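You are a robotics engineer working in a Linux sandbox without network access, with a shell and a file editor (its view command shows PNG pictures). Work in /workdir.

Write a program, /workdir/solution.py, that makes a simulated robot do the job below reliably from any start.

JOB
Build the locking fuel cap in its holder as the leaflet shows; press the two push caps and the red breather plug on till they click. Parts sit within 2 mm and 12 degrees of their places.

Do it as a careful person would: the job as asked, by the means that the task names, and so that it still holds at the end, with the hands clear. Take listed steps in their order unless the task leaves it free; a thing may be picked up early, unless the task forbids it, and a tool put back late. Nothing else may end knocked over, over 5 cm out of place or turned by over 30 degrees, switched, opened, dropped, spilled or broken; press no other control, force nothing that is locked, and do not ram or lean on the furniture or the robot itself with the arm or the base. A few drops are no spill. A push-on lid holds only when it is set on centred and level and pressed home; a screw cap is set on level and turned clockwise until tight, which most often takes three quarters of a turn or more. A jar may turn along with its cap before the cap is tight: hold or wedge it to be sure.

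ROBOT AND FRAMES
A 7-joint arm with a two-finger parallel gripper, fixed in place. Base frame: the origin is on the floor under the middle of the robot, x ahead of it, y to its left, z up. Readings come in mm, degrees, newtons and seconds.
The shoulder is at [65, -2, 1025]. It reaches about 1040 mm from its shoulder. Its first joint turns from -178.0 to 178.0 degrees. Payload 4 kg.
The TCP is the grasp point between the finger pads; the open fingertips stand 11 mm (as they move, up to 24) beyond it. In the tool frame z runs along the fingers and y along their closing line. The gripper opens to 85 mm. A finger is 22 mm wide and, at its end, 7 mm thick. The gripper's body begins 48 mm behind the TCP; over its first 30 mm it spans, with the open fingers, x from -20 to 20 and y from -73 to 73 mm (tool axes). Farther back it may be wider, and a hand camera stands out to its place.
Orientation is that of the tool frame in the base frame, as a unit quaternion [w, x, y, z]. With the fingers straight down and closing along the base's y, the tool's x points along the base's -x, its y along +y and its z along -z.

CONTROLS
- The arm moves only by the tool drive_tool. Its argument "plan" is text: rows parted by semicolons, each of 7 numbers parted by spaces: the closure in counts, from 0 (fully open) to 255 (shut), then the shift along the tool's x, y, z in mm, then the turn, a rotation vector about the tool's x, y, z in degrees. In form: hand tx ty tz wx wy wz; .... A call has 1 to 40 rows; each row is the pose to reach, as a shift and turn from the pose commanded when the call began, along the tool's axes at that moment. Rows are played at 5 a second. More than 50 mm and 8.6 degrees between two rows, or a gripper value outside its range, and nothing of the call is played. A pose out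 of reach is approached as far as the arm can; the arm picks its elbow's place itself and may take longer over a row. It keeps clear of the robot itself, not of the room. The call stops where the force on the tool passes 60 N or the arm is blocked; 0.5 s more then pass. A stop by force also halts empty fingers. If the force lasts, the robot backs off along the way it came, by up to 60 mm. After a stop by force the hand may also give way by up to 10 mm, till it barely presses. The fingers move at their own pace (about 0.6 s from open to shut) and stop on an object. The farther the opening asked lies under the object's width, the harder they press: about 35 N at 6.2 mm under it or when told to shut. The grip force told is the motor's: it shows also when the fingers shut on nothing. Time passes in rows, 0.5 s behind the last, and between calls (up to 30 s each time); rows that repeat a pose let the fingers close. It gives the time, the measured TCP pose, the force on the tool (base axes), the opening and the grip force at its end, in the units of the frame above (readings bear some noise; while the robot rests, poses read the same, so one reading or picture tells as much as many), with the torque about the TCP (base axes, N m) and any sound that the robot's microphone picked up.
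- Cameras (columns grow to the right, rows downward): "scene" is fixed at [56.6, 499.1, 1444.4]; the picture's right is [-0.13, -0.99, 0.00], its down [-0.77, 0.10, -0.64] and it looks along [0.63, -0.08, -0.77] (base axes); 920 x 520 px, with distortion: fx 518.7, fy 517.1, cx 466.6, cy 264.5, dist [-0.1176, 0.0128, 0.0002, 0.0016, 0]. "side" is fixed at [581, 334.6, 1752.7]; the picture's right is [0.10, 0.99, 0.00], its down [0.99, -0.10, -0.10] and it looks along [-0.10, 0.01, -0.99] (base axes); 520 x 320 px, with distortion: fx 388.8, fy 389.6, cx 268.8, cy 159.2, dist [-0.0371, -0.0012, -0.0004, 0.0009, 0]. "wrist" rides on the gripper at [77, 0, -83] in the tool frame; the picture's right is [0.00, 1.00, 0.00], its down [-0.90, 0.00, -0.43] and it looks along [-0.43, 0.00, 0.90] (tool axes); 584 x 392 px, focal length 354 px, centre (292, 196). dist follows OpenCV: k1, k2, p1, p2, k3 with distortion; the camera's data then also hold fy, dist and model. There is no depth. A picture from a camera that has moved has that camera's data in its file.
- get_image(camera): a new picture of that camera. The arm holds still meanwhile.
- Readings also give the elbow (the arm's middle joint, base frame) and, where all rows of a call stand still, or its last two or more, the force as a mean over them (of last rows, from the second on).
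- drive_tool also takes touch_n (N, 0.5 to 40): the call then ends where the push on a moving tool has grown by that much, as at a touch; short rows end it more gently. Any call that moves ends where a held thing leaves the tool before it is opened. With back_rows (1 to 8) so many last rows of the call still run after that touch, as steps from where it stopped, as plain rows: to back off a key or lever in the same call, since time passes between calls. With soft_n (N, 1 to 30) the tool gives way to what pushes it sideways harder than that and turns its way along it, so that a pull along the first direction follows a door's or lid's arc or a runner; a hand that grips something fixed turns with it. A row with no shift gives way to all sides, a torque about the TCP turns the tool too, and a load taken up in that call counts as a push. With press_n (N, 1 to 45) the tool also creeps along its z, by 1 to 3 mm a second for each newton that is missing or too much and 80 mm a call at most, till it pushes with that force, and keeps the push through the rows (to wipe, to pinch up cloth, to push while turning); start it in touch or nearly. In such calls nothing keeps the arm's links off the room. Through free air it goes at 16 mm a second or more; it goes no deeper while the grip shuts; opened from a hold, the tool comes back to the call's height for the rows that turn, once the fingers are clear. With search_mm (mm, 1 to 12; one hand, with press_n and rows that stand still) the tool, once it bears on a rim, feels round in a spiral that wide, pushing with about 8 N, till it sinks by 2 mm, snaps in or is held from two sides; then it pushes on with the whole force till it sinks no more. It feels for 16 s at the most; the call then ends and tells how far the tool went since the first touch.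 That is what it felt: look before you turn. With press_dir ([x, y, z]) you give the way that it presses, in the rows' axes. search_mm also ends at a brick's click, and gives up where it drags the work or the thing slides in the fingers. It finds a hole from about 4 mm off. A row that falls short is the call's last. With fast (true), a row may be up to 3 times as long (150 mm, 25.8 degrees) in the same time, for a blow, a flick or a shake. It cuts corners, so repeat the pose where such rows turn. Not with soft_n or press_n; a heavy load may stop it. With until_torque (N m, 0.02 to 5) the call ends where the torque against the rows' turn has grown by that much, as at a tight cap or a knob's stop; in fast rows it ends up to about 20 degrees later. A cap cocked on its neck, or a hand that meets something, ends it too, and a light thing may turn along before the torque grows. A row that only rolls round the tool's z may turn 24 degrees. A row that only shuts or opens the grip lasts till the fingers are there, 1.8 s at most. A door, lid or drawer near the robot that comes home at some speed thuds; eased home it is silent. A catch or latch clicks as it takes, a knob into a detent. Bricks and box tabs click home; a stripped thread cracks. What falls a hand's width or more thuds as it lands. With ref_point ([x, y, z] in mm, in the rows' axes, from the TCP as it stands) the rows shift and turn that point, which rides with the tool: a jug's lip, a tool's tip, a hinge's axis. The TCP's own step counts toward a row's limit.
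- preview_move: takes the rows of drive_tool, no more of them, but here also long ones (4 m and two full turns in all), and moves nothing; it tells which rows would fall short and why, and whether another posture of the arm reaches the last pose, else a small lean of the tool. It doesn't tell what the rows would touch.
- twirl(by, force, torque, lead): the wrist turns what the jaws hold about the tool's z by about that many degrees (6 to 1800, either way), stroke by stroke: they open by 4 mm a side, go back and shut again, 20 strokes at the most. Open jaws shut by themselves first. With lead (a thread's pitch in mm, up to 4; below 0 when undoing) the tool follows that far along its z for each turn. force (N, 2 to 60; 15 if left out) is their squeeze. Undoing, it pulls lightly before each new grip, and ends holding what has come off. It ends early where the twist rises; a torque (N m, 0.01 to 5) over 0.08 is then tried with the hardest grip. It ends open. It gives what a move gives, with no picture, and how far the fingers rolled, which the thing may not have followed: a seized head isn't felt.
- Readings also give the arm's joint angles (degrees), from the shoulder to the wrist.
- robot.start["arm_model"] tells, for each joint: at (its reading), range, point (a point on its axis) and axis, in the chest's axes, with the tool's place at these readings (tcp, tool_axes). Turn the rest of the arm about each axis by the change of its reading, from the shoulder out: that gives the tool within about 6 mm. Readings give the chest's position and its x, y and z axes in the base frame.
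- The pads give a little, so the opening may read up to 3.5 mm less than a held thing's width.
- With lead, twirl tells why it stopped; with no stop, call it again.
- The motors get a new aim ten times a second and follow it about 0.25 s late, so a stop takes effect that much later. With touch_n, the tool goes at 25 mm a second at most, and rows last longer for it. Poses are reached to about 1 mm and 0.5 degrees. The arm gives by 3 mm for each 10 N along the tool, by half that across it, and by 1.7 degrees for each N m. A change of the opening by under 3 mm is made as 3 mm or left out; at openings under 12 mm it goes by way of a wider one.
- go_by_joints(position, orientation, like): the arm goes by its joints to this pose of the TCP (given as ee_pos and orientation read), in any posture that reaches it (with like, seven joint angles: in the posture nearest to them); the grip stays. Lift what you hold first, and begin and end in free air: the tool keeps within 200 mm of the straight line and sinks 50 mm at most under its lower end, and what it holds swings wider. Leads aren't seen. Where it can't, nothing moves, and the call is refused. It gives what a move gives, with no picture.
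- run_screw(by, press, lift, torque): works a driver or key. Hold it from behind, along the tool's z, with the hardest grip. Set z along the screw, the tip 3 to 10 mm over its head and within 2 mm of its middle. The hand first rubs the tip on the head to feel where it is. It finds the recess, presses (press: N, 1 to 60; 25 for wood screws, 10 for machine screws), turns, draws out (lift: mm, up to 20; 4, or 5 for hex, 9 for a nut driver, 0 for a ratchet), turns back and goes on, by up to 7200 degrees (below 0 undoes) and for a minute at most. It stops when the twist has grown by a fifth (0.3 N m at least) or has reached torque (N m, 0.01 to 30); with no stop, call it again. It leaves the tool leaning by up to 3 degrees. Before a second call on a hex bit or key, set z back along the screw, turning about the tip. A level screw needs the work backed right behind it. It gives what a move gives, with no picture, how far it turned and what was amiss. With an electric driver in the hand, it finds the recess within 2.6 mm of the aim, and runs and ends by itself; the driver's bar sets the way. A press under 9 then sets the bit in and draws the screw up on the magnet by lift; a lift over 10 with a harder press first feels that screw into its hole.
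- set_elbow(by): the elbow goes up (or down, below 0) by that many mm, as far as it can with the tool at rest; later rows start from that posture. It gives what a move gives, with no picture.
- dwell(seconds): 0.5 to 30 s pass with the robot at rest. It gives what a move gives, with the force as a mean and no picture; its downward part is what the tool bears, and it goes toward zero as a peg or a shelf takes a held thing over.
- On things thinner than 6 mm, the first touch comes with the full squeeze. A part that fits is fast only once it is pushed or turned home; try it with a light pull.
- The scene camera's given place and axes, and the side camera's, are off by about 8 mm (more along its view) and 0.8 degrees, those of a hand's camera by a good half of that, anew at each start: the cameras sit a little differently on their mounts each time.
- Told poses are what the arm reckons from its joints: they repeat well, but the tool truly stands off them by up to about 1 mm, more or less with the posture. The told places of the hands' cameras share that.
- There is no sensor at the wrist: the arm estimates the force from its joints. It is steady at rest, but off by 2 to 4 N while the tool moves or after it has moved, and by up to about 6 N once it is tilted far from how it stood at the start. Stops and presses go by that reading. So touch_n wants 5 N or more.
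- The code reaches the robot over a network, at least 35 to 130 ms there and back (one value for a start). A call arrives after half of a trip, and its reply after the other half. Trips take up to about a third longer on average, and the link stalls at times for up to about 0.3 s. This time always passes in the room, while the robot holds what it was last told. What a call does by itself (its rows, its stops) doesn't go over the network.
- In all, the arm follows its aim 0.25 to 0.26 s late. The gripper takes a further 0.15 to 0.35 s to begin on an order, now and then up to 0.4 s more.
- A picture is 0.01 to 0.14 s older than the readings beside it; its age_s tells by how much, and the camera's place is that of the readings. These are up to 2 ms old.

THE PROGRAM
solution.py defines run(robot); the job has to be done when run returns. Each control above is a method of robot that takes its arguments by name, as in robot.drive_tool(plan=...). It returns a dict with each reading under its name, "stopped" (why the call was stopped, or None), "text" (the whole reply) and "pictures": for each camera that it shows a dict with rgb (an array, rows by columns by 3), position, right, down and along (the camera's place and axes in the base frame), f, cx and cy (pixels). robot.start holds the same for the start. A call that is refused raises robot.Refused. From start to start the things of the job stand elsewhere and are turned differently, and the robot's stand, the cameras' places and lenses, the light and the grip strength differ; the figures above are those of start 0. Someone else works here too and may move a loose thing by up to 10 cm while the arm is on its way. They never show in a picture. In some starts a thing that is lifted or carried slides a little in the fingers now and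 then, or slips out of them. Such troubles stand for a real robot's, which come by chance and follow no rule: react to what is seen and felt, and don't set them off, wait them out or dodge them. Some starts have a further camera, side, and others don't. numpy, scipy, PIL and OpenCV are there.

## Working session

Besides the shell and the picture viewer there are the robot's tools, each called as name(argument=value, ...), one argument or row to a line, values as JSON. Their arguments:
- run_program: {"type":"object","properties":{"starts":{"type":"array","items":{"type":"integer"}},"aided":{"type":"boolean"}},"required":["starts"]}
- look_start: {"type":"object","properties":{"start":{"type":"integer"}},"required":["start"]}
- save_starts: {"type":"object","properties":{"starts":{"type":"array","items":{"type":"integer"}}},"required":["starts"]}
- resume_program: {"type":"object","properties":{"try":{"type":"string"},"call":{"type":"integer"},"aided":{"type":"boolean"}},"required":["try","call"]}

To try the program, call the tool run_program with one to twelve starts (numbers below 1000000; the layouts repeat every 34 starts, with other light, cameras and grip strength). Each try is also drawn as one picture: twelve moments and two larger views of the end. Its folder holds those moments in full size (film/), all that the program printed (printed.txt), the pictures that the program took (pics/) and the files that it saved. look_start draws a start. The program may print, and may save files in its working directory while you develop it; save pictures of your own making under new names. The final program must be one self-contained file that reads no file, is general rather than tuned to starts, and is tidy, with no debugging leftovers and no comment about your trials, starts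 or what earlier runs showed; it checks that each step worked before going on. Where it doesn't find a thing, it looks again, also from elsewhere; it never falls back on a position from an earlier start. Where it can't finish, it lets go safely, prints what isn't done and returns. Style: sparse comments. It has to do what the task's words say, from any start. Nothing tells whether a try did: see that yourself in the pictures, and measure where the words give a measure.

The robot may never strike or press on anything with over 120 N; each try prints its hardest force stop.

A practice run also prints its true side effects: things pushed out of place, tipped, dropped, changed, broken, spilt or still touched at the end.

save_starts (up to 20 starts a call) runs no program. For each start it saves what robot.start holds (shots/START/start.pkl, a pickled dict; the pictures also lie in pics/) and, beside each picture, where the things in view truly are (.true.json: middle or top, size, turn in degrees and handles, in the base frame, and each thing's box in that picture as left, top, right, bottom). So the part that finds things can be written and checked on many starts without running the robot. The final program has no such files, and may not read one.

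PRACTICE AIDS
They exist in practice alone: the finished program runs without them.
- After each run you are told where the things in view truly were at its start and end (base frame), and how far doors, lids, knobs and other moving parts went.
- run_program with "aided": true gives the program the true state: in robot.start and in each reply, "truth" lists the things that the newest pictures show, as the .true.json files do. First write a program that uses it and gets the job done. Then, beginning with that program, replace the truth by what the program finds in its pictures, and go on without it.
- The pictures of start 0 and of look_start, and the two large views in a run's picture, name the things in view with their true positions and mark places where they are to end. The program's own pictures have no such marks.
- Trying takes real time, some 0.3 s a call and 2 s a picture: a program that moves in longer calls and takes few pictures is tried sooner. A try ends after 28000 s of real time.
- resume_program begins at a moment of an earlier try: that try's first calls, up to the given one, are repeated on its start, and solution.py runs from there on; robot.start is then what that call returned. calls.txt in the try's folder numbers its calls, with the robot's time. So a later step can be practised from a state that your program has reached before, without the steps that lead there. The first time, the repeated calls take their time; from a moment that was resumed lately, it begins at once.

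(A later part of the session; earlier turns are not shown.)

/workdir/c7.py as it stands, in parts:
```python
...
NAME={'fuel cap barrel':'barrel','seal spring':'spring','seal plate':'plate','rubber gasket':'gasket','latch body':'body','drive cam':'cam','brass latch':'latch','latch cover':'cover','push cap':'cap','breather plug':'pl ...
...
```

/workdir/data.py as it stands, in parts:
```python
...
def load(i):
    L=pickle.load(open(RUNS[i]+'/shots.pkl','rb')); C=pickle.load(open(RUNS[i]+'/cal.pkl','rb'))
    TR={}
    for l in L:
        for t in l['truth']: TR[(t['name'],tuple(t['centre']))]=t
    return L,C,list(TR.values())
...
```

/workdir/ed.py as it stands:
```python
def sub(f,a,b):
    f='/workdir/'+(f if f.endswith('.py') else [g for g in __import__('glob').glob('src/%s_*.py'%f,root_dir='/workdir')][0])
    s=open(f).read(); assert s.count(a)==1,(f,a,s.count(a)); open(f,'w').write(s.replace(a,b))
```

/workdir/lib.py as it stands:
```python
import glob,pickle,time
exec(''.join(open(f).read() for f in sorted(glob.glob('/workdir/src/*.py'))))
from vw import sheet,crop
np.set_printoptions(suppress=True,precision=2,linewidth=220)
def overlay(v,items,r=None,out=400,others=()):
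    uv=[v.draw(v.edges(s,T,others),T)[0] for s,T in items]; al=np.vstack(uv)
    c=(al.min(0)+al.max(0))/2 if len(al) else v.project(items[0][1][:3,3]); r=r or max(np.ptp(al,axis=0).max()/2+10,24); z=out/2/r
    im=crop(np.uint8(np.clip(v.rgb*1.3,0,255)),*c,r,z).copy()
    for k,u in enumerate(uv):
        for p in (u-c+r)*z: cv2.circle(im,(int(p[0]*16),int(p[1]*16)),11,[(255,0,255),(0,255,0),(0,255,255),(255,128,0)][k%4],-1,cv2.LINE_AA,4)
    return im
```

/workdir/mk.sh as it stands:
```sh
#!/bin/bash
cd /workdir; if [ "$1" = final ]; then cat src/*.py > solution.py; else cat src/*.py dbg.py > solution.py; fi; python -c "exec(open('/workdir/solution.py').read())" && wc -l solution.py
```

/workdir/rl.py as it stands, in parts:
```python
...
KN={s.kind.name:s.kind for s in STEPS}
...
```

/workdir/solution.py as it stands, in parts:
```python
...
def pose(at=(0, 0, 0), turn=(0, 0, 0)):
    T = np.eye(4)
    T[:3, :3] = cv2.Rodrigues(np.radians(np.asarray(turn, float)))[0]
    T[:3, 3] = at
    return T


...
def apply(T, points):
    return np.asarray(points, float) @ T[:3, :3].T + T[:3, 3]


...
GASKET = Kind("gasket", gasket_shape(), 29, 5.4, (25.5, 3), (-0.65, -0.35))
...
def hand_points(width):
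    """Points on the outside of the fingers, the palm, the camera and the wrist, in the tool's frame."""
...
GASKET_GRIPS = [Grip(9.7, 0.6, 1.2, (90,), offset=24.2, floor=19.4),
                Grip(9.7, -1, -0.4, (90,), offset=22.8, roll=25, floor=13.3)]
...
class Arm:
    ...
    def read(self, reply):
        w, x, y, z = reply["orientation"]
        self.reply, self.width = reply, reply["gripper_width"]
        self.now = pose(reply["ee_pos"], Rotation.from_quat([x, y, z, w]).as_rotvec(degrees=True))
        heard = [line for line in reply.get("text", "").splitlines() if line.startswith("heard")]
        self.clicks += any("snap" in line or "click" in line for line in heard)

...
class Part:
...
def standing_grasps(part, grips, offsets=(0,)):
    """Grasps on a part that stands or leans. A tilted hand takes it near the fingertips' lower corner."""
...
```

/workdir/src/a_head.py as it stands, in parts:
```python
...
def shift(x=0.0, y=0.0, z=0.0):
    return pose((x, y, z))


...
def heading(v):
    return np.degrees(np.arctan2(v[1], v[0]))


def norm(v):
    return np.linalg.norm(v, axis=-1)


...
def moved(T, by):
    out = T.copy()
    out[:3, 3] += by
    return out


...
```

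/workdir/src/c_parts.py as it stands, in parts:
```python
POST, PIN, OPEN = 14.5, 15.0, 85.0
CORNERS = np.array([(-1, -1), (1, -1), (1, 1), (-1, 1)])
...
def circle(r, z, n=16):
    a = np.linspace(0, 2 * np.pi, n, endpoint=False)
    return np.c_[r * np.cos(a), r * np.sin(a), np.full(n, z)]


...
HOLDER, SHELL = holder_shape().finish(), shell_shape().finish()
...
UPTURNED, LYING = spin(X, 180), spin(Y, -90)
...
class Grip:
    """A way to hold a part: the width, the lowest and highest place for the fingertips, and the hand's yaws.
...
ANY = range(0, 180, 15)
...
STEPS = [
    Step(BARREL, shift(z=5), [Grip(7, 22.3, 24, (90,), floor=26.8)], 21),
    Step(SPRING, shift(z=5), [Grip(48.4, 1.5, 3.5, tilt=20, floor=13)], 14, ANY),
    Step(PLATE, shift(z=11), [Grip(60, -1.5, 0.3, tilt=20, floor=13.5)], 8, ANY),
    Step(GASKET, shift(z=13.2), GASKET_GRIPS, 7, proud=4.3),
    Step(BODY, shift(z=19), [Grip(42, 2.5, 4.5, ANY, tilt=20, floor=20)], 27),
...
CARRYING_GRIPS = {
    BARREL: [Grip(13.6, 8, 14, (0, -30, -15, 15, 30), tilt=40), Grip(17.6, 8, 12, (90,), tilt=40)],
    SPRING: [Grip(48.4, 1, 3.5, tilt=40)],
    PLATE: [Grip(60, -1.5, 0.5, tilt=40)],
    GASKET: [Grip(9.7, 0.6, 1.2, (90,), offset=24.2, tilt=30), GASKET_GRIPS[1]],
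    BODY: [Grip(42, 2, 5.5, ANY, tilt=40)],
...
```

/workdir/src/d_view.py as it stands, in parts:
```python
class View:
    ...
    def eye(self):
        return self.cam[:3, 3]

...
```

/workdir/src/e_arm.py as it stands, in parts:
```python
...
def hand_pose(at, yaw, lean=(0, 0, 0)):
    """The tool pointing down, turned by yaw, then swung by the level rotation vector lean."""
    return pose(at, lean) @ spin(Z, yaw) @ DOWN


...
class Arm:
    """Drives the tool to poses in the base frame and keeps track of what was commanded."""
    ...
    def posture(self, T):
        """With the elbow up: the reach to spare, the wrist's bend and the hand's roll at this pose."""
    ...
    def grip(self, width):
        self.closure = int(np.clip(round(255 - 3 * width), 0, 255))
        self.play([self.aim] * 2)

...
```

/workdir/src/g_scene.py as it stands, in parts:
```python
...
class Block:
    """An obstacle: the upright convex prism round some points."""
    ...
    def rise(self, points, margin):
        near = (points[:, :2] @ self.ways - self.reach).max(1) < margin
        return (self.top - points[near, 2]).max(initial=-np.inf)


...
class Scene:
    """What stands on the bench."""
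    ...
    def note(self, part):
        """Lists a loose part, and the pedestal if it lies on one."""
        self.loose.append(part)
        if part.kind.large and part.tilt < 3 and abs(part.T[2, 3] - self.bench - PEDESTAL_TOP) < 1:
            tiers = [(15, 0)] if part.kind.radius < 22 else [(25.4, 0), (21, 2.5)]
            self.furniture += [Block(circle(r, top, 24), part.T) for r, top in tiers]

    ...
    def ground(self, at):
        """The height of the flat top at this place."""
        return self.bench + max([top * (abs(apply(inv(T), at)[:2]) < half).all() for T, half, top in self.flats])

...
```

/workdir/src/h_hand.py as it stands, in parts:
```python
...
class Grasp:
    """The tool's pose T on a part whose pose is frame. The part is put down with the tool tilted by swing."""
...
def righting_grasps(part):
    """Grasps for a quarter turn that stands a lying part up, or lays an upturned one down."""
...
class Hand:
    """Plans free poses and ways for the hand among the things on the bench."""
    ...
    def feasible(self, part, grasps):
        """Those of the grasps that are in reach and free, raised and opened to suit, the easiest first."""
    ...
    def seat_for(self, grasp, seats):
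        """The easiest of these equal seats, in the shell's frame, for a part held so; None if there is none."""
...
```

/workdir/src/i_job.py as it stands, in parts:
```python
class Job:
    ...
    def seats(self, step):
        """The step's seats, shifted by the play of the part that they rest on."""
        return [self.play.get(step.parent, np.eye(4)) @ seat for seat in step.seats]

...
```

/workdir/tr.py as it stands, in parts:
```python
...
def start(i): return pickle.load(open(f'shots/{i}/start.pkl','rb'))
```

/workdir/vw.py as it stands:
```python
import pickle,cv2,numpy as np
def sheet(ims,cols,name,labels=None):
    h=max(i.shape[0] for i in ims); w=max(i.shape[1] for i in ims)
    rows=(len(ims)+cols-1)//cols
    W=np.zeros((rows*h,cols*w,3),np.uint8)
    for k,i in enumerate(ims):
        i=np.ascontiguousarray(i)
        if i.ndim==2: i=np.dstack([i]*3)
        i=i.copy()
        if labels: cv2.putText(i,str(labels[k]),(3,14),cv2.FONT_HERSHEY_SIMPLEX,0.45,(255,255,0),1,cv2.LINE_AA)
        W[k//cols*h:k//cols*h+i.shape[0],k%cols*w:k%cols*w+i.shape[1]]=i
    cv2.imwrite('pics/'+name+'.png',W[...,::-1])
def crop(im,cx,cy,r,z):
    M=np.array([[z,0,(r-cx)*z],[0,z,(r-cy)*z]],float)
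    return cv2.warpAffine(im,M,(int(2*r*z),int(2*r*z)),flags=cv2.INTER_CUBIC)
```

run_program(
  starts=[8,2,3,4,5,6],
  aided=true,
)

```text
start 8: the program ran to its end; ended at 762 s after 287 calls; force stops 0; side effects: none; picture: runs/035_start8/film.png
truly, at the start (base frame, mm): fuel cap barrel middle [654.0, 276.0, 755.0], turned -84.0 degrees; seal spring middle [370.0, 424.0, 763.0], turned -44.0 degrees; seal plate middle [438.0, 357.0, 761.0], turned -44.0 degrees; rubber gasket middle [303.0, 355.0, 762.0], turned -44.0 degrees; latch body middle [648.0, 363.0, 749.0], turned -27.0 degrees; drive cam middle [807.0, 248.0, 745.0], turned -160.0 degrees; brass latch middle [686.0, 114.0, 757.0], turned -43.0 degrees; brass latch middle [722.0, 68.0, 757.0], turned -57.0 degrees; latch cover middle [711.0, 168.0, 761.0], turned -41.0 degrees; push cap middle [632.0, 212.0, 745.0], turned -23.0 degrees; push cap middle [533.0, 0.0, 745.0], turned 127.0 degrees; breather plug middle [524.0, 96.0, 746.0], turned -159.0 degrees; ring board middle [371.0, 356.0, 751.0], turned -44.0 degrees; fuel cap shell middle [557.0, 288.0, 771.0], turned -45.0 degrees
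truly, at the end (base frame, mm): fuel cap barrel middle [557.0, 289.0, 768.0], turned -45.0 degrees; seal spring middle [557.0, 289.0, 756.0], turned -59.0 degrees; seal plate middle [557.0, 289.0, 760.0], turned -60.0 degrees; rubber gasket middle [303.0, 355.0, 762.0], turned -44.0 degrees; latch body middle [648.0, 363.0, 749.0], turned -27.0 degrees; drive cam middle [807.0, 248.0, 745.0], turned -160.0 degrees; brass latch middle [686.0, 114.0, 757.0], turned -43.0 degrees; brass latch middle [722.0, 68.0, 757.0], turned -57.0 degrees; latch cover middle [711.0, 168.0, 761.0], turned -41.0 degrees; push cap middle [632.0, 212.0, 745.0], turned -23.0 degrees; push cap middle [533.0, 0.0, 745.0], turned 127.0 degrees; breather plug middle [524.0, 96.0, 746.0], turned -159.0 degrees; ring board middle [371.0, 356.0, 751.0], turned -44.0 degrees; fuel cap shell middle [557.0, 289.0, 771.0], turned -45.0 degrees
Trying again, as the hand can't get at the gasket.
Trying again, as the hand can't get at the gasket.
Trying again, as the hand can't get at the gasket.
Trying again, as the hand can't get at the gasket.
Trying again, as the hand can't get at the gasket.
Trying again, as the hand can't get at the gasket.
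Trying again, as the hand can't get at the gasket.
Trying again, as the hand can't get at the gasket.
Trying again, as the hand can't get at the gasket.
Trying again, as the hand can't get at the gasket.
Trying again, as the hand can't get at the gasket.
Trying again, as the hand can't get at the gasket.
Trying again, as the hand can't get at the gasket.
Trying again, as the hand can't get at the gasket.
Trying again, as the hand can't get at the gasket.
Trying again, as the hand can't get at the gasket.
Trying again, as the hand can't get at the gasket.
Trying again, as the hand can't get at the gasket.
Trying again, as the hand can't get at the gasket.
Trying again, as the hand can't get at the gasket.
Trying again, as the hand can't get at the gasket.
Trying again, as the hand can't get at the gasket.
Trying again, as the hand can't get at the gasket.
Trying again, as the hand can't get at the gasket.
Stopped, as the gasket couldn't be fitted. Not fitted: gasket, body, cam, latch, latch, cover, cap, cap, plug.

start 2: the program ran to its end; ended at 787 s after 285 calls; force stops 0; side effects: none; picture: runs/035_start2/film.png
truly, at the start (base frame, mm): fuel cap barrel middle [471.0, 378.0, 755.0], turned 138.0 degrees; seal spring middle [357.0, 581.0, 763.0], turned -34.0 degrees; seal plate middle [436.0, 527.0, 761.0], turned -34.0 degrees; rubber gasket middle [303.0, 501.0, 762.0], turned -34.0 degrees; latch body middle [427.0, 305.0, 749.0], turned -42.0 degrees; drive cam middle [786.0, 149.0, 745.0], turned 88.0 degrees; brass latch middle [594.0, 116.0, 757.0], turned -47.0 degrees; brass latch middle [627.0, 68.0, 757.0], turned -61.0 degrees; latch cover middle [622.0, 169.0, 761.0], turned -45.0 degrees; push cap middle [455.0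, 199.0, 745.0], turned 51.0 degrees; push cap middle [523.0, 221.0, 745.0], turned 32.0 degrees; breather plug middle [597.0, 2.0, 758.0], turned 143.0 degrees; latch board middle [611.0, 94.0, 751.0], turned -55.0 degrees
truly, at the end (base frame, mm): fuel cap barrel middle [522.0, 324.0, 768.0], turned 135.0 degrees; seal spring middle [522.0, 324.0, 756.0], turned -65.0 degrees; seal plate middle [522.0, 324.0, 760.0], turned -50.0 degrees; rubber gasket middle [303.0, 501.0, 762.0], turned -34.0 degrees; latch body middle [427.0, 305.0, 749.0], turned -42.0 degrees; drive cam middle [786.0, 149.0, 745.0], turned 88.0 degrees; brass latch middle [594.0, 116.0, 757.0], turned -47.0 degrees; brass latch middle [627.0, 68.0, 757.0], turned -61.0 degrees; latch cover middle [622.0, 169.0, 761.0], turned -45.0 degrees; push cap middle [455.0, 199.0, 745.0], turned 51.0 degrees; push cap middle [523.0, 221.0, 745.0], turned 32.0 degrees; breather plug middle [597.0, 2.0, 758.0], turned 143.0 degrees; ring board middle [370.0, 514.0, 751.0], turned -34.0 degrees; fuel cap shell middle [522.0, 324.0, 771.0], turned -45.0 degrees; leaflet middle [700.0, 575.0, 873.0], turned -36.0 degrees
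Trying again, as the hand can't get at the gasket.
Trying again, as the hand can't get at the gasket.
Trying again, as the hand can't get at the gasket.
Trying again, as the hand can't get at the gasket.
Trying again, as the hand can't get at the gasket.
Trying again, as the hand can't get at the gasket.
Trying again, as the hand can't get at the gasket.
Trying again, as the hand can't get at the gasket.
Trying again, as the hand can't get at the gasket.
Trying again, as the hand can't get at the gasket.
Trying again, as the hand can't get at the gasket.
Trying again, as the hand can't get at the gasket.
Trying again, as the hand can't get at the gasket.
Trying again, as the hand can't get at the gasket.
Trying again, as the hand can't get at the gasket.
Trying again, as the hand can't get at the gasket.
Trying again, as the hand can't get at the gasket.
Trying again, as the hand can't get at the gasket.
Trying again, as the hand can't get at the gasket.
Trying again, as the hand can't get at the gasket.
Trying again, as the hand can't get at the gasket.
Trying again, as the hand can't get at the gasket.
Trying again, as the hand can't get at the gasket.
Trying again, as the hand can't get at the gasket.
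Stopped, as the gasket couldn't be fitted. Not fitted: gasket, body, cam, latch, latch, cover, cap, cap, plug.

start 3: the program ran to its end; ended at 774 s after 290 calls; force stops 0; side effects: none; picture: runs/035_start3/film.png
truly, at the start (base frame, mm): fuel cap barrel middle [771.0, 48.0, 755.0], turned 45.0 degrees; seal spring middle [341.0, 551.0, 763.0], turned -49.0 degrees; seal plate middle [404.0, 478.0, 761.0], turned -49.0 degrees; rubber gasket middle [268.0, 489.0, 762.0], turned -49.0 degrees; latch body middle [552.0, 518.0, 749.0], turned 25.0 degrees; drive cam middle [680.0, 403.0, 745.0], turned 106.0 degrees; brass latch middle [657.0, 234.0, 757.0], turned -33.0 degrees; brass latch middle [700.0, 196.0, 757.0], turned -47.0 degrees; latch cover middle [671.0, 292.0, 761.0], turned -31.0 degrees; push cap middle [731.0, 81.0, 745.0], turned 90.0 degrees; push cap middle [498.0, 202.0, 745.0], turned -165.0 degrees; breather plug middle [842.0, 189.0, 746.0], turned -151.0 degrees; latch board middle [679.0, 217.0, 751.0], turned -41.0 degrees; fuel cap shell middle [557.0, 359.0, 771.0], turned -45.0 degrees
truly, at the end (base frame, mm): fuel cap barrel middle [557.0, 360.0, 768.0], turned 136.0 degrees; seal spring middle [557.0, 360.0, 756.0], turned -79.0 degrees; seal plate middle [558.0, 359.0, 760.0], turned -65.0 degrees; rubber gasket middle [268.0, 488.0, 762.0], turned -49.0 degrees; latch body middle [552.0, 518.0, 749.0], turned 25.0 degrees; drive cam middle [680.0, 403.0, 745.0], turned 106.0 degrees; brass latch middle [657.0, 234.0, 757.0], turned -33.0 degrees; brass latch middle [700.0, 196.0, 757.0], turned -47.0 degrees; latch cover middle [671.0, 292.0, 761.0], turned -31.0 degrees; push cap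 middle [731.0, 81.0, 745.0], turned 90.0 degrees; push cap middle [498.0, 202.0, 745.0], turned -165.0 degrees; breather plug middle [842.0, 189.0, 746.0], turned -151.0 degrees; ring board middle [336.0, 483.0, 751.0], turned -49.0 degrees; fuel cap shell middle [557.0, 360.0, 771.0], turned -45.0 degrees
Trying again, as the hand can't get at the gasket.
Trying again, as the hand can't get at the gasket.
Trying again, as the hand can't get at the gasket.
Trying again, as the hand can't get at the gasket.
Trying again, as the hand can't get at the gasket.
Trying again, as the hand can't get at the gasket.
Trying again, as the hand can't get at the gasket.
Trying again, as the hand can't get at the gasket.
Trying again, as the hand can't get at the gasket.
Trying again, as the hand can't get at the gasket.
Trying again, as the hand can't get at the gasket.
Trying again, as the hand can't get at the gasket.
Trying again, as the hand can't get at the gasket.
Trying again, as the hand can't get at the gasket.
Trying again, as the hand can't get at the gasket.
Trying again, as the hand can't get at the gasket.
Trying again, as the hand can't get at the gasket.
Trying again, as the hand can't get at the gasket.
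Trying again, as the hand can't get at the gasket.
Trying again, as the hand can't get at the gasket.
Trying again, as the hand can't get at the gasket.
Trying again, as the hand can't get at the gasket.
Trying again, as the hand can't get at the gasket.
Trying again, as the hand can't get at the gasket.
Stopped, as the gasket couldn't be fitted. Not fitted: gasket, body, cam, latch, latch, cover, cap, cap, plug.

start 4: the program ran to its end; ended at 770 s after 292 calls; force stops 0; side effects: none; picture: runs/035_start4/film.png
truly, at the start (base frame, mm): fuel cap barrel middle [720.0, 141.0, 755.0], turned 17.0 degrees; seal spring middle [257.0, 538.0, 763.0], turned -53.0 degrees; seal plate middle [315.0, 462.0, 761.0], turned -53.0 degrees; rubber gasket middle [181.0, 480.0, 762.0], turned -53.0 degrees; latch body middle [98.0, 531.0, 749.0], turned -63.0 degrees; drive cam middle [337.0, 262.0, 745.0], turned -73.0 degrees; brass latch middle [533.0, 212.0, 757.0], turned -37.0 degrees; brass latch middle [573.0, 170.0, 757.0], turned -51.0 degrees; latch cover middle [552.0, 269.0, 761.0], turned -35.0 degrees; push cap middle [656.0, 386.0, 745.0], turned 171.0 degrees; push cap middle [414.0, 234.0, 745.0], turned -58.0 degrees; breather plug middle [716.0, 382.0, 746.0], turned 119.0 degrees; ring board middle [248.0, 471.0, 751.0], turned -53.0 degrees; fuel cap shell middle [416.0, 359.0, 771.0], turned -45.0 degrees; leaflet middle [521.0, 607.0, 873.0], turned -49.0 degrees
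truly, at the end (base frame, mm): fuel cap barrel middle [415.0, 359.0, 768.0], turned 134.0 degrees; seal spring middle [415.0, 359.0, 756.0], turned -82.0 degrees; seal plate middle [415.0, 359.0, 760.0], turned -68.0 degrees; rubber gasket middle [181.0, 480.0, 762.0], turned -53.0 degrees; latch body middle [98.0, 531.0, 749.0], turned -63.0 degrees; drive cam middle [337.0, 262.0, 745.0], turned -73.0 degrees; brass latch middle [533.0, 212.0, 757.0], turned -37.0 degrees; brass latch middle [573.0, 170.0, 757.0], turned -51.0 degrees; latch cover middle [552.0, 269.0, 761.0], turned -35.0 degrees; push cap middle [656.0, 386.0, 745.0], turned 171.0 degrees; push cap middle [414.0, 234.0, 745.0], turned -58.0 degrees; breather plug middle [716.0, 382.0, 746.0], turned 119.0 degrees; ring board middle [248.0, 471.0, 751.0], turned -53.0 degrees; fuel cap shell middle [415.0, 359.0, 771.0], turned -45.0 degrees; leaflet middle [521.0, 607.0, 873.0], turned -49.0 degrees
Trying again, as the hand can't get at the gasket.
Trying again, as the hand can't get at the gasket.
Trying again, as the hand can't get at the gasket.
Trying again, as the hand can't get at the gasket.
Trying again, as the hand can't get at the gasket.
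Trying again, as the hand can't get at the gasket.
Trying again, as the hand can't get at the gasket.
Trying again, as the hand can't get at the gasket.
Trying again, as the hand can't get at the gasket.
Trying again, as the hand can't get at the gasket.
Trying again, as the hand can't get at the gasket.
Trying again, as the hand can't get at the gasket.
Trying again, as the hand can't get at the gasket.
Trying again, as the hand can't get at the gasket.
Trying again, as the hand can't get at the gasket.
Trying again, as the hand can't get at the gasket.
Trying again, as the hand can't get at the gasket.
Trying again, as the hand can't get at the gasket.
Trying again, as the hand can't get at the gasket.
Trying again, as the hand can't get at the gasket.
Trying again, as the hand can't get at the gasket.
Trying again, as the hand can't get at the gasket.
Trying again, as the hand can't get at the gasket.
Trying again, as the hand can't get at the gasket.
Stopped, as the gasket couldn't be fitted. Not fitted: gasket, body, cam, latch, latch, cover, cap, cap, plug.

start 5: the program ran to its end; ended at 762 s after 289 calls; force stops 0; side effects: none; picture: runs/035_start5/film.png
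truly, at the start (base frame, mm): fuel cap barrel middle [610.0, 415.0, 755.0], turned -60.0 degrees; seal spring middle [378.0, 463.0, 763.0], turned -27.0 degrees; seal plate middle [463.0, 420.0, 761.0], turned -27.0 degrees; rubber gasket middle [334.0, 378.0, 762.0], turned -27.0 degrees; latch body middle [380.0, 544.0, 749.0], turned -168.0 degrees; drive cam middle [842.0, 108.0, 757.0], turned -173.0 degrees; brass latch middle [727.0, 153.0, 757.0], turned -32.0 degrees; brass latch middle [771.0, 116.0, 757.0], turned -46.0 degrees; latch cover middle [740.0, 212.0, 761.0], turned -30.0 degrees; push cap middle [665.0, 258.0, 745.0], turned 117.0 degrees; push cap middle [563.0, 182.0, 745.0], turned -105.0 degrees; breather plug middle [478.0, 246.0, 746.0], turned -58.0 degrees
truly, at the end (base frame, mm): fuel cap barrel middle [558.0, 289.0, 768.0], turned -46.0 degrees; seal spring middle [557.0, 288.0, 756.0], turned -42.0 degrees; seal plate middle [557.0, 289.0, 760.0], turned -43.0 degrees; rubber gasket middle [334.0, 378.0, 762.0], turned -27.0 degrees; latch body middle [380.0, 544.0, 749.0], turned -168.0 degrees; drive cam middle [842.0, 108.0, 757.0], turned -173.0 degrees; brass latch middle [727.0, 153.0, 757.0], turned -32.0 degrees; brass latch middle [771.0, 116.0, 757.0], turned -46.0 degrees; latch cover middle [740.0, 212.0, 761.0], turned -30.0 degrees; push cap middle [665.0, 258.0, 745.0], turned 117.0 degrees; push cap middle [563.0, 182.0, 745.0], turned -105.0 degrees; breather plug middle [478.0, 246.0, 746.0], turned -58.0 degrees; ring board middle [399.0, 399.0, 751.0], turned -27.0 degrees; fuel cap shell middle [558.0, 288.0, 771.0], turned -45.0 degrees
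Trying again, as the hand can't get at the gasket.
Trying again, as the hand can't get at the gasket.
Trying again, as the hand can't get at the gasket.
Trying again, as the hand can't get at the gasket.
Trying again, as the hand can't get at the gasket.
Trying again, as the hand can't get at the gasket.
Trying again, as the hand can't get at the gasket.
Trying again, as the hand can't get at the gasket.
Trying again, as the hand can't get at the gasket.
Trying again, as the hand can't get at the gasket.
Trying again, as the hand can't get at the gasket.
Trying again, as the hand can't get at the gasket.
Trying again, as the hand can't get at the gasket.
Trying again, as the hand can't get at the gasket.
Trying again, as the hand can't get at the gasket.
Trying again, as the hand can't get at the gasket.
Trying again, as the hand can't get at the gasket.
Trying again, as the hand can't get at the gasket.
Trying again, as the hand can't get at the gasket.
Trying again, as the hand can't get at the gasket.
Trying again, as the hand can't get at the gasket.
Trying again, as the hand can't get at the gasket.
Trying again, as the hand can't get at the gasket.
Trying again, as the hand can't get at the gasket.
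Stopped, as the gasket couldn't be fitted. Not fitted: gasket, body, cam, latch, latch, cover, cap, cap, plug.

start 6: the program ran to its end; ended at 799 s after 303 calls; force stops 0; side effects: none; picture: runs/035_start6/film.png
truly, at the start (base frame, mm): fuel cap barrel middle [673.0, 219.0, 747.0], turned -156.0 degrees; seal spring middle [440.0, 471.0, 763.0], turned -43.0 degrees; seal plate middle [510.0, 405.0, 761.0], turned -43.0 degrees; rubber gasket middle [375.0, 401.0, 762.0], turned -43.0 degrees; latch body middle [310.0, 456.0, 749.0], turned -95.0 degrees; drive cam middle [651.0, 344.0, 745.0], turned -102.0 degrees; brass latch middle [639.0, 76.0, 757.0], turned -35.0 degrees; brass latch middle [681.0, 36.0, 757.0], turned -49.0 degrees; latch cover middle [656.0, 134.0, 761.0], turned -33.0 degrees; push cap middle [496.0, 175.0, 745.0], turned -90.0 degrees; push cap middle [551.0, -18.0, 745.0], turned -40.0 degrees; breather plug middle [811.0, -67.0, 746.0], turned 166.0 degrees; ring board middle [443.0, 403.0, 751.0], turned -43.0 degrees
truly, at the end (base frame, mm): fuel cap barrel middle [593.0, 253.0, 768.0], turned -45.0 degrees; seal spring middle [592.0, 253.0, 756.0], turned -73.0 degrees; seal plate middle [592.0, 253.0, 760.0], turned -58.0 degrees; rubber gasket middle [375.0, 401.0, 762.0], turned -43.0 degrees; latch body middle [310.0, 456.0, 749.0], turned -95.0 degrees; drive cam middle [651.0, 344.0, 745.0], turned -102.0 degrees; brass latch middle [639.0, 76.0, 757.0], turned -35.0 degrees; brass latch middle [681.0, 36.0, 757.0], turned -49.0 degrees; latch cover middle [656.0, 134.0, 761.0], turned -33.0 degrees; push cap middle [496.0, 175.0, 745.0], turned -90.0 degrees; push cap middle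 [551.0, -18.0, 745.0], turned -40.0 degrees; breather plug middle [811.0, -67.0, 746.0], turned 166.0 degrees; ring board middle [443.0, 403.0, 751.0], turned -43.0 degrees; fuel cap shell middle [592.0, 253.0, 771.0], turned -45.0 degrees; leaflet middle [742.0, 474.0, 873.0], turned -38.0 degrees
Trying again, as the hand can't get at the gasket.
Trying again, as the hand can't get at the gasket.
Trying again, as the hand can't get at the gasket.
Trying again, as the hand can't get at the gasket.
Trying again, as the hand can't get at the gasket.
Trying again, as the hand can't get at the gasket.
Trying again, as the hand can't get at the gasket.
Trying again, as the hand can't get at the gasket.
Trying again, as the hand can't get at the gasket.
Trying again, as the hand can't get at the gasket.
Trying again, as the hand can't get at the gasket.
Trying again, as the hand can't get at the gasket.
Trying again, as the hand can't get at the gasket.
Trying again, as the hand can't get at the gasket.
Trying again, as the hand can't get at the gasket.
Trying again, as the hand can't get at the gasket.
Trying again, as the hand can't get at the gasket.
Trying again, as the hand can't get at the gasket.
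Trying again, as the hand can't get at the gasket.
Trying again, as the hand can't get at the gasket.
Trying again, as the hand can't get at the gasket.
Trying again, as the hand can't get at the gasket.
Trying again, as the hand can't get at the gasket.
Trying again, as the hand can't get at the gasket.
Stopped, as the gasket couldn't be fitted. Not fitted: gasket, body, cam, latch, latch, cover, cap, cap, plug.
```

```bash
cd /workdir && ls && cat > fe.py <<'E'
exec(open('solution.py').read().split('import pickle as _pk')[0])
np.set_printoptions(suppress=True, precision=2, linewidth=200)
part = Part(GASKET, pose((0,0,20)))
g = list(standing_grasps(part, GASKET_GRIPS[1:]))[0]
print(g.T)
for w in (9.7, 15.7, 19.7, 23.7):
    P = apply(g.T, hand_points(w))
    P = P[P[:,2]<30]
    P = P[np.abs(P[:,1])<0.1]
    print(w, (P[:, [0,2]]-(0,20)).round(1).tolist())
E
python fe.py; cat x6.py | head -70
```

```text
base.py
c1.py
c10.py
c11.py
c2.py
c3.py
c4.pkl
c4.py
c5.py
c6.py
c7.py
c8.py
c9.py
cal0.npy
cs0.pkl
d1.py
d2.py
d3.py
d4.py
data.py
dbg.py
e1.py
e2.py
e3.py
e4.py
ed.py
ex.py
ins.py
lib.py
m1.py
m1b.py
m2.py
m3.py
m4.py
m5.py
m6.py
m7.py
m8.py
m9.py
meas.py
mk.sh
ov.py
pics
pp.py
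q.py
rl.py
runs
s1.py
se.py
sh.py
shots
sm.py
solution.py
src
st.py
start0
tr.py
vw.py
x1.py
x2.py
x3.py
x4.py
x5.py
x6.py
xh.py
[[-0.   -0.91 -0.42 32.98]
 [-1.    0.    0.   -0.  ]
 [-0.    0.42 -0.91 40.84]
 [ 0.    0.    0.    1.  ]]
9.7 [[27.2, -3.0], [18.4, 1.0], [30.4, -4.5], [15.2, 2.5], [33.5, -6.0], [12.1, 4.0], [30.6, 4.2], [21.8, 8.3], [43.7, -1.9]]
15.7 [[29.9, -4.3], [15.7, 2.4], [33.1, -5.8], [12.5, 3.8], [36.3, -7.2], [9.4, 5.3], [33.3, 3.0], [19.1, 9.6], [46.5, -3.2]]
19.7 [[31.8, -5.0], [13.9, 3.3], [35.0, -6.5], [10.8, 4.8], [38.1, -8.0], [7.6, 6.3], [35.2, 2.2], [48.3, -3.9]]
23.7 [[33.7, -5.7], [12.2, 4.3], [36.9, -7.2], [9.0, 5.8], [40.0, -8.7], [5.9, 7.3], [37.1, 1.6], [50.2, -4.6]]


def run(robot):
    np.set_printoptions(suppress=True, precision=2, linewidth=200)
    a = Arm.__new__(Arm); a.robot, a.clicks = robot, 0; a.read(robot.start); a.aim = a.now; a.closure = int(255 - 3 * 23.7)
    home = a.now.copy(); pics = []
    def tr():
        r = robot.get_image(camera='wrist'); pics.append(r['pictures']['wrist']['rgb'])
        return [(q['centre'], q['tilt']) for q in r['truth'] if 'gasket' in q['name']]
    st = lambda: '[z %.1f w %.1f f %.1f Fz %.0f]' % (a.now[2, 3], a.width, a.reply['finger_force'], a.reply['force'][2])
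    def to(T):
        d = inv(a.aim) @ T; n = int(max(norm(d[:3, 3]) / 8, norm(turn_of(d)) / 7)) + 1
        a.play([a.aim @ pose(d[:3, 3] * k / n, turn_of(d) * k / n) for k in range(1, n + 1)])
    u = (home[:3, 3] - (303, 355, 0)) * (1, 1, 0); F = spin(Z, heading(u))
    a.slide(20 * Z); a.grip(18)
    for roll, w, h in ((25, .7, 1.3), (25, .7, 1.3), (25, 5, 1.3), (25, .7, .3), (30, .7, 1), (30, 5, 1), (20, .7, 1), (20, 5, 1), (25, .7, 2)):
        c = tr()[0][0]; pics.pop(); s, co = np.sin(np.radians(roll)), np.cos(np.radians(roll))
        mid = np.array([19.3 - 2.2 * s + 4.9 * co, 0, h - 4.9 * s])
        low = min((placed(F, (c[0] - .2, c[1] + .3, 760.3)) @ pose(mid, Y * roll) @ fingertips_at(yaw, 0, 0, 9.7) for yaw in (90, -90)), key=lambda T: norm(turn_of(inv(home) @ T)))
        to(moved(low, 20 * Z)); to(low); s = st()
        a.grip(w); s += st(); a.lift(15); s += st(); t = tr()
        a.play([moved(a.aim, 40 * X), a.aim] * 2); s += st()
        print(roll, w, h, c, s, t, tr()); pics.pop()
        to(moved(low, 1.7 * Z)); a.grip(18); a.slide(20 * Z)
    import pickle; pickle.dump(pics, open('p.pkl', 'wb'))
```

```bash
cd /workdir && cat ed.py && cat > t.py <<'E'
from ed import sub
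sub('c', '''    The grip lies offset along the part's x and leans that way by roll. In the shell the fingertips stay above floor.
    """

    def __init__(self, width, low, high, yaws=(0,), offset=0, tilt=0, roll=0, floor=0):
        self.width, self.low, self.high, self.offset, self.roll, self.floor = width, low, high, offset, roll, floor
        self.yaws, self.tilts = [yaw + flip for yaw in yaws for flip in (0, 180)], range(-tilt, tilt + 1, 5)
''', '''    The grip lies offset along the part's x and leans that way by roll. The fingers open wider by gap and keep air
    under them; with air below 0 they scrape the ground. In the shell they stay above floor.
    """

    def __init__(self, width, low, high, yaws=(0,), offset=0, tilt=0, roll=0, gap=14, air=0.5, floor=0):
        self.width, self.low, self.high, self.offset, self.roll = width, low, high, offset, roll
        self.gap, self.air, self.floor = gap, air, floor
        self.yaws, self.tilts = [yaw + flip for yaw in yaws for flip in (0, 180)], range(-tilt, tilt + 1, 5)
''')
sub('c', "Grip(9.7, -1, -0.4, (90,), offset=22.8, roll=25, floor=13.3)", "Grip(9.7, -0.8, -0.4, (90,), offset=22.8, roll=25, gap=8, air=-3.1, floor=13.3)")
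sub('c', "[Grip(60, -1.5, 0.3, tilt=20, floor=13.5)]", "[Grip(60, -1.5, 0.3, tilt=20, air=-0.6, floor=13.5)]")
sub('c', "[Grip(42, -1.5, 0.3, ANY, tilt=20, floor=36.7)]", "[Grip(42, -1.5, 0.3, ANY, tilt=20, air=-0.6, floor=36.7)]")
sub('c', "[Grip(60, -1.5, 0.5, tilt=40)]", "[Grip(60, -1.5, 0.5, tilt=40, air=-0.6)]")
sub('c', "[Grip(42, -1.5, 0.5, ANY, tilt=40)]", "[Grip(42, -1.5, 0.5, ANY, tilt=40, air=-0.6)]")
sub('h', '''    def __init__(self, kind, frame, T, width, give, cost, swing=0, floor=0):
        self.kind, self.frame, self.T, self.width, self.floor = kind, frame, T, width, floor
        self.give, self.cost, self.swing, self.opening = give, cost, swing, OPEN
''', '''    def __init__(self, kind, frame, T, grip, cost, swing=0):
        self.kind, self.frame, self.T, self.grip, self.cost, self.swing = kind, frame, T, grip, cost, swing
        self.width, self.give, self.opening = grip.width, grip.high - grip.low, OPEN
''')
sub('h', "yield Grasp(part.kind, frame, T, grip.width, grip.high - grip.low, cost + grip.roll, floor=grip.floor)", "yield Grasp(part.kind, frame, T, grip, cost + grip.roll)")
sub('h', "yield Grasp(kind, part.T, T, width, 2.5, 90 - final + tilt, final - tilt)", "yield Grasp(kind, part.T, T, Grip(width, 0, 2.5), 90 - final + tilt, final - tilt)")
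sub('h', '''            # On a thin part the fingertips scrape the ground, or they would ride over it.
            air, options = -0.6 if part.kind.height < 3 else 0.5, []
            for risk, gap, margin in ((0, 14, 7), (3, 14, 3), (12, 10, 2), (30, 6, 1)):
                points = np.vstack([hand_points(grasp.width), hand_points(grasp.width + gap)])
                lift = max(rise(apply(grasp.T, points), margin) + air, 0)
''', '''            options = []
            for risk, gap, margin in ((0, 14, 7), (3, 14, 3), (12, 10, 2), (30, 6, 1)):
                gap = min(gap, grasp.grip.gap)
                points = np.vstack([hand_points(grasp.width), hand_points(grasp.width + gap)])
                lift = max(rise(apply(grasp.T, points), margin) + grasp.grip.air, 0)
''')
sub('i', "self.grasp.floor", "self.grasp.grip.floor")
E
python t.py && ./mk.sh && cat ex.py rl.py
```

```text
def sub(f,a,b):
    f='/workdir/'+(f if f.endswith('.py') else [g for g in __import__('glob').glob('src/%s_*.py'%f,root_dir='/workdir')][0])
    s=open(f).read(); assert s.count(a)==1,(f,a,s.count(a)); open(f,'w').write(s.replace(a,b))
1643 solution.py
# offline examine test on logged 'locate' pairs: ex.py runs [kinds] [all]
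from rl import *
from c7 import NAME
from multiprocessing import Pool
cv2.setNumThreads(1)
def scene_of(l):
    S=Scene.__new__(Scene); S.holder=l['holder']; S.bench=S.holder[2,3]; S.white=l['white']; S.loose=[]; S.shell=l['shell']
    S.assembly=[(sh,T) for sh,T in zip([SHELL]+[s.kind.shape for s in STEPS],l['assembly'])]; S.flats=[(S.holder,(61,45),PLATE_TOP)]
    return S
def cases(run):
    for d in sorted(glob.glob('runs/%03d_start*'%run)):
        L=pickle.load(open(d+'/shots.pkl','rb')); B={t['name']:t for l in L for t in l['truth'] or [] if 'board' in t['name']}; i=0; seen=set()
        while i<len(L)-1:
            if L[i]['tag'].endswith('locate') and L[i+1]['tag'].endswith('locate'):
                v=mk(L[i]); w=mk(L[i+1]); A=np.c_[v.cam[:3,2],-w.cam[:3,2]]; at=v.eye+v.cam[:3,2]*np.linalg.lstsq(A,w.eye-v.eye,rcond=None)[0][0]
                key=(L[i]['kind'],tuple(at.round(-1)))
                if key not in seen: seen.add(key); yield d,i,L[i:i+2],B,at
                i+=1
            i+=1
def one(c):
    d,i,ls,B,at=c; V=[mk(l) for l in ls]; S=scene_of(ls[0]); k=KN[ls[0]['kind']]
    for t in B.values(): S.flats.append((pose((*t['centre'][:2],S.bench),Z*t['yaw']),(95,95),BOARD_TOP))
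    tr=[t for l in ls for t in l['truth'] if NAME.get(t['name'])==k.name and norm(t['centre']-at)<40]
    t=min(tr,key=lambda t:norm(t['centre']-at)) if tr else None
    t0=time.time(); p=S.examine(V,Part(k,pose(at-k.middle))); t0=time.time()-t0
    lk=S.likeness(V,k,p.T)
    dd=norm(t['centre']-p.middle) if t else 99; dt=abs(p.tilt-t['tilt']) if t else 0
    if k in(CAM,SPRING,PLATE,GASKET,COVER) and t: dt=min(dt,abs(180-p.tilt-t['tilt']))
    bad=(p.score<.55 or dd>1.6 or dt>4 or t['tilt']>3) if t else p.score>.25
    return bad,k.name,p.score,t is not None,'%s %d %s %.2f lk %.2f d %.1f tilt %.0f/%s %.0fs'%(d[5:],i,k.name,p.score,lk,dd,p.tilt,t and t['tilt'],t0)
if __name__=='__main__':
    C=[c for r in sys.argv[1].split(',') for c in cases(int(r)) if len(sys.argv)<3 or c[2][0]['kind'] in sys.argv[2]]
    with Pool(2) as P: R=P.map(one,C,1)
    for r in R:
        if r[0]: print(r[4])
    for k in KN:
        s=[r[2] for r in R if r[1]==k and r[3]]; f=[r[2] for r in R if r[1]==k and not r[3]]
        if s: print(k,len(s),'%.2f/%.2f'%(min(s),np.median(s)),'false %.2f'%max(f) if f else '',end='; ')
from lib import *
import sys
KN={s.kind.name:s.kind for s in STEPS}
def rdir(run,start=None):
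    return sorted(glob.glob('/workdir/runs/%03d_start%s'%(int(run),'*' if start is None else start)))[0]
def shots(run,start=None): return pickle.load(open(rdir(run,start)+'/shots.pkl','rb'))
def mk(l):
    l=dict(l,rgb=cv2.imdecode(l['jpg'],1)); v=View(l,l['w']); v.cam=l['cam']; v.tool=l['tool']; return v
if __name__=='__main__':
    # rl.py run start idx,idx [radius] [o]
    L=shots(sys.argv[1],sys.argv[2]); r=int(sys.argv[4]) if len(sys.argv)>4 else 0; ims=[]; idx=[]
    for q in sys.argv[3].split(','): idx+=list(range(int(q.split('-')[0]),int(q.split('-')[-1])+1))
    for i in idx:
        l=L[i]; v=mk(l); im=np.uint8(np.clip(v.rgb*1.2,0,255))
        if not r: ims.append(cv2.resize(im,None,fx=.7,fy=.7,interpolation=cv2.INTER_AREA)); continue
        c=(292,196) if l['tag'].split('/')[-1] in('locate','make_room') else (292,255)
        if l['held'] is not None:
            k=KN[l['kind']]; c=v.project(apply(v.tool@l['held'],k.middle))
        im=crop(im,*c,r,160/r).copy()
        if l['held'] is not None and len(sys.argv)>5:
            T=v.tool@l['held']
            for p in (v.draw(v.edges(k.shape,T),T)[0]-c+r)*160/r: cv2.circle(im,(int(p[0]*16),int(p[1]*16)),11,(255,0,255),-1,cv2.LINE_AA,4)
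        ims.append(im)
    sheet(ims,min(len(ims),4 if r else 3),'a',['%d %s'%(i,L[i]['tag'].split('/')[-1]) for i in idx])
```

```bash
cd /workdir && head -50 pp.py; cat lib.py | head -60; cat data.py | head -40
```

```text
from lib import *
import sys
P=pickle.load(open(sorted(glob.glob('runs/*/p.pkl'))[-1],'rb'))
sheet([cv2.resize(p[120:,130:450],None,fx=.75,fy=.75,interpolation=cv2.INTER_AREA) for p in P],int(sys.argv[1]),'a',[str(i) for i in range(len(P))])
import glob,pickle,time
exec(''.join(open(f).read() for f in sorted(glob.glob('/workdir/src/*.py'))))
from vw import sheet,crop
np.set_printoptions(suppress=True,precision=2,linewidth=220)
def overlay(v,items,r=None,out=400,others=()):
    uv=[v.draw(v.edges(s,T,others),T)[0] for s,T in items]; al=np.vstack(uv)
    c=(al.min(0)+al.max(0))/2 if len(al) else v.project(items[0][1][:3,3]); r=r or max(np.ptp(al,axis=0).max()/2+10,24); z=out/2/r
    im=crop(np.uint8(np.clip(v.rgb*1.3,0,255)),*c,r,z).copy()
    for k,u in enumerate(uv):
        for p in (u-c+r)*z: cv2.circle(im,(int(p[0]*16),int(p[1]*16)),11,[(255,0,255),(0,255,0),(0,255,255),(255,128,0)][k%4],-1,cv2.LINE_AA,4)
    return im
from lib import *
RUNS={int(f.split('start')[-1]):f for f in sorted(glob.glob('runs/02[0-2]_start*'))}
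def load(i):
    L=pickle.load(open(RUNS[i]+'/shots.pkl','rb')); C=pickle.load(open(RUNS[i]+'/cal.pkl','rb'))
    TR={}
    for l in L:
        for t in l['truth']: TR[(t['name'],tuple(t['centre']))]=t
    return L,C,list(TR.values())
def mk(l,D=np.eye(4)):
    v=View(l,l['w']); v.cam=v.told@D; v.tool=l['tool']; return v
```

```bash
cd /workdir && cat > dry.py <<'E'
# planning check on true layouts
import data
from rl import *
from c7 import NAME
class R: pass
def world(i):
    L,C,TR=data.load(i); r=R(); r.start=pickle.load(open('shots/%d/start.pkl'%i,'rb')) if glob.glob('shots/%d/start.pkl'%i) else pickle.load(open('shots/0/start.pkl','rb'))
    a=Arm(r); sh=[t for t in TR if 'shell' in t['name']][0]; S=Scene.__new__(Scene); S.bench=740.; S.holder=pose((*sh['centre'][:2],740),Z*(sh['yaw']))
    S.shell=S.holder@shift(z=8); S.assembly=[(SHELL,np.eye(4))]; S.flats=[(S.holder,(61,45),8)]; S.loose=[]; S.leaflet=None; S.decoys=[]
    S.outline=np.float32([[-2000,-2000],[2000,-2000],[2000,2000],[-2000,2000]])
    for t in {t['name']:t for t in TR if 'board' in t['name']}.values(): S.flats.append((pose((*t['centre'][:2],740),Z*t['yaw']),(95,95),12))
    S.furniture=[Block(np.c_[CORNERS*half,np.full(4,top)],T) for T,half,top in S.flats]+[Block(circle(44,20.5,24),S.holder)]
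    for t in TR:
        k=KN.get(NAME.get(t['name']))
        if k and not any(p.kind is k and norm(p.middle-t['centre'])<6 for p in S.loose):
            T=pose(turn=Z*t['yaw'])@(LYING if t['tilt']>45 else np.eye(4)); T=moved(T,t['centre']-apply(T,k.middle))
            if k.large and T[2,3]>758: T[2,3]=760
            S.note(Part(k,T))
    a.aim=a.now=hand_pose(S.holder[:3,3]+100*Z,heading(S.holder[:3,3])-90); a.reply=dict(a.reply); a.reply['joint angles']=[0]*6+[a.posture(a.aim)[2]]
    return S,Hand(a,None,S)
if __name__=='__main__':
    for i in sorted(data.RUNS):
        S,H=world(i); out=[]
        for st in STEPS:
            p=[p for p in S.loose if p.kind is st.kind]
            if not p: out.append(st.kind.name+':?'); continue
            p=p[-1]; g=[g for g in (H.feasible(p,standing_grasps(p,st.grips)) if p.tilt<45 else []) if H.seat_for(g,st.seats) is not None]
            if not g:
                g=H.feasible(p,standing_grasps(p,CARRYING_GRIPS[p.kind],(-7,0,7)) if p.tilt<45 else righting_grasps(p)); out.append('%s:%s%s'%(st.kind.name,'lying' if p.tilt>45 else 'move','%.0f'%g[0].cost if g else '-NONE'))
            elif g[0].cost>22 or st.kind is GASKET: out.append('%s:%.0f/%.0f/r%d'%(st.kind.name,g[0].cost,g[0].opening-g[0].width,g[0].grip.roll))
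            S.loose.remove(p); S.assembly.append((st.kind.shape,st.seats[0]))
        print(i,' '.join(out))
E
time python dry.py
```

```text
0 gasket:31/8/r25
1 barrel:move10 gasket:31/8/r25
2 gasket:31/8/r25 cam:move18
3 gasket:31/8/r25 cam:move17 plug:move25
4 gasket:31/8/r25 plug:move15
5 gasket:31/8/r25 cam:move21
6 barrel:lying-NONE gasket:31/8/r25 plug:move15
7 barrel:move14 gasket:31/8/r25 cam:move20 plug:lying-NONE
8 gasket:31/8/r25 cam:move21 plug:lying22
9 gasket:31/8/r25 cap:move30 cap:move21
10 gasket:31/8/r25
11 gasket:31/8/r25
12 gasket:31/8/r25 cam:34/6/r0 cap:move25
13 gasket:31/8/r25 cap:move9 plug:lying-NONE
14 gasket:31/8/r25 body:22/14/r0
15 gasket:31/8/r25
16 gasket:31/8/r25 latch:move16 cap:lying-NONE
17 gasket:31/8/r25 cam:move21 cap:lying-NONE cap:move10
18 gasket:31/8/r25
19 gasket:31/8/r25 cap:move43 cap:move11
20 gasket:31/8/r25 cap:move16
21 gasket:31/8/r25
22 barrel:lying-NONE gasket:31/8/r25 plug:lying27
23 barrel:move10 gasket:31/8/r25 cap:move15
24 barrel:move21 gasket:31/8/r25 cam:move34
25 gasket:31/8/r25
real	6m12.075s
user	6m7.609s
sys	0m0.266s
```

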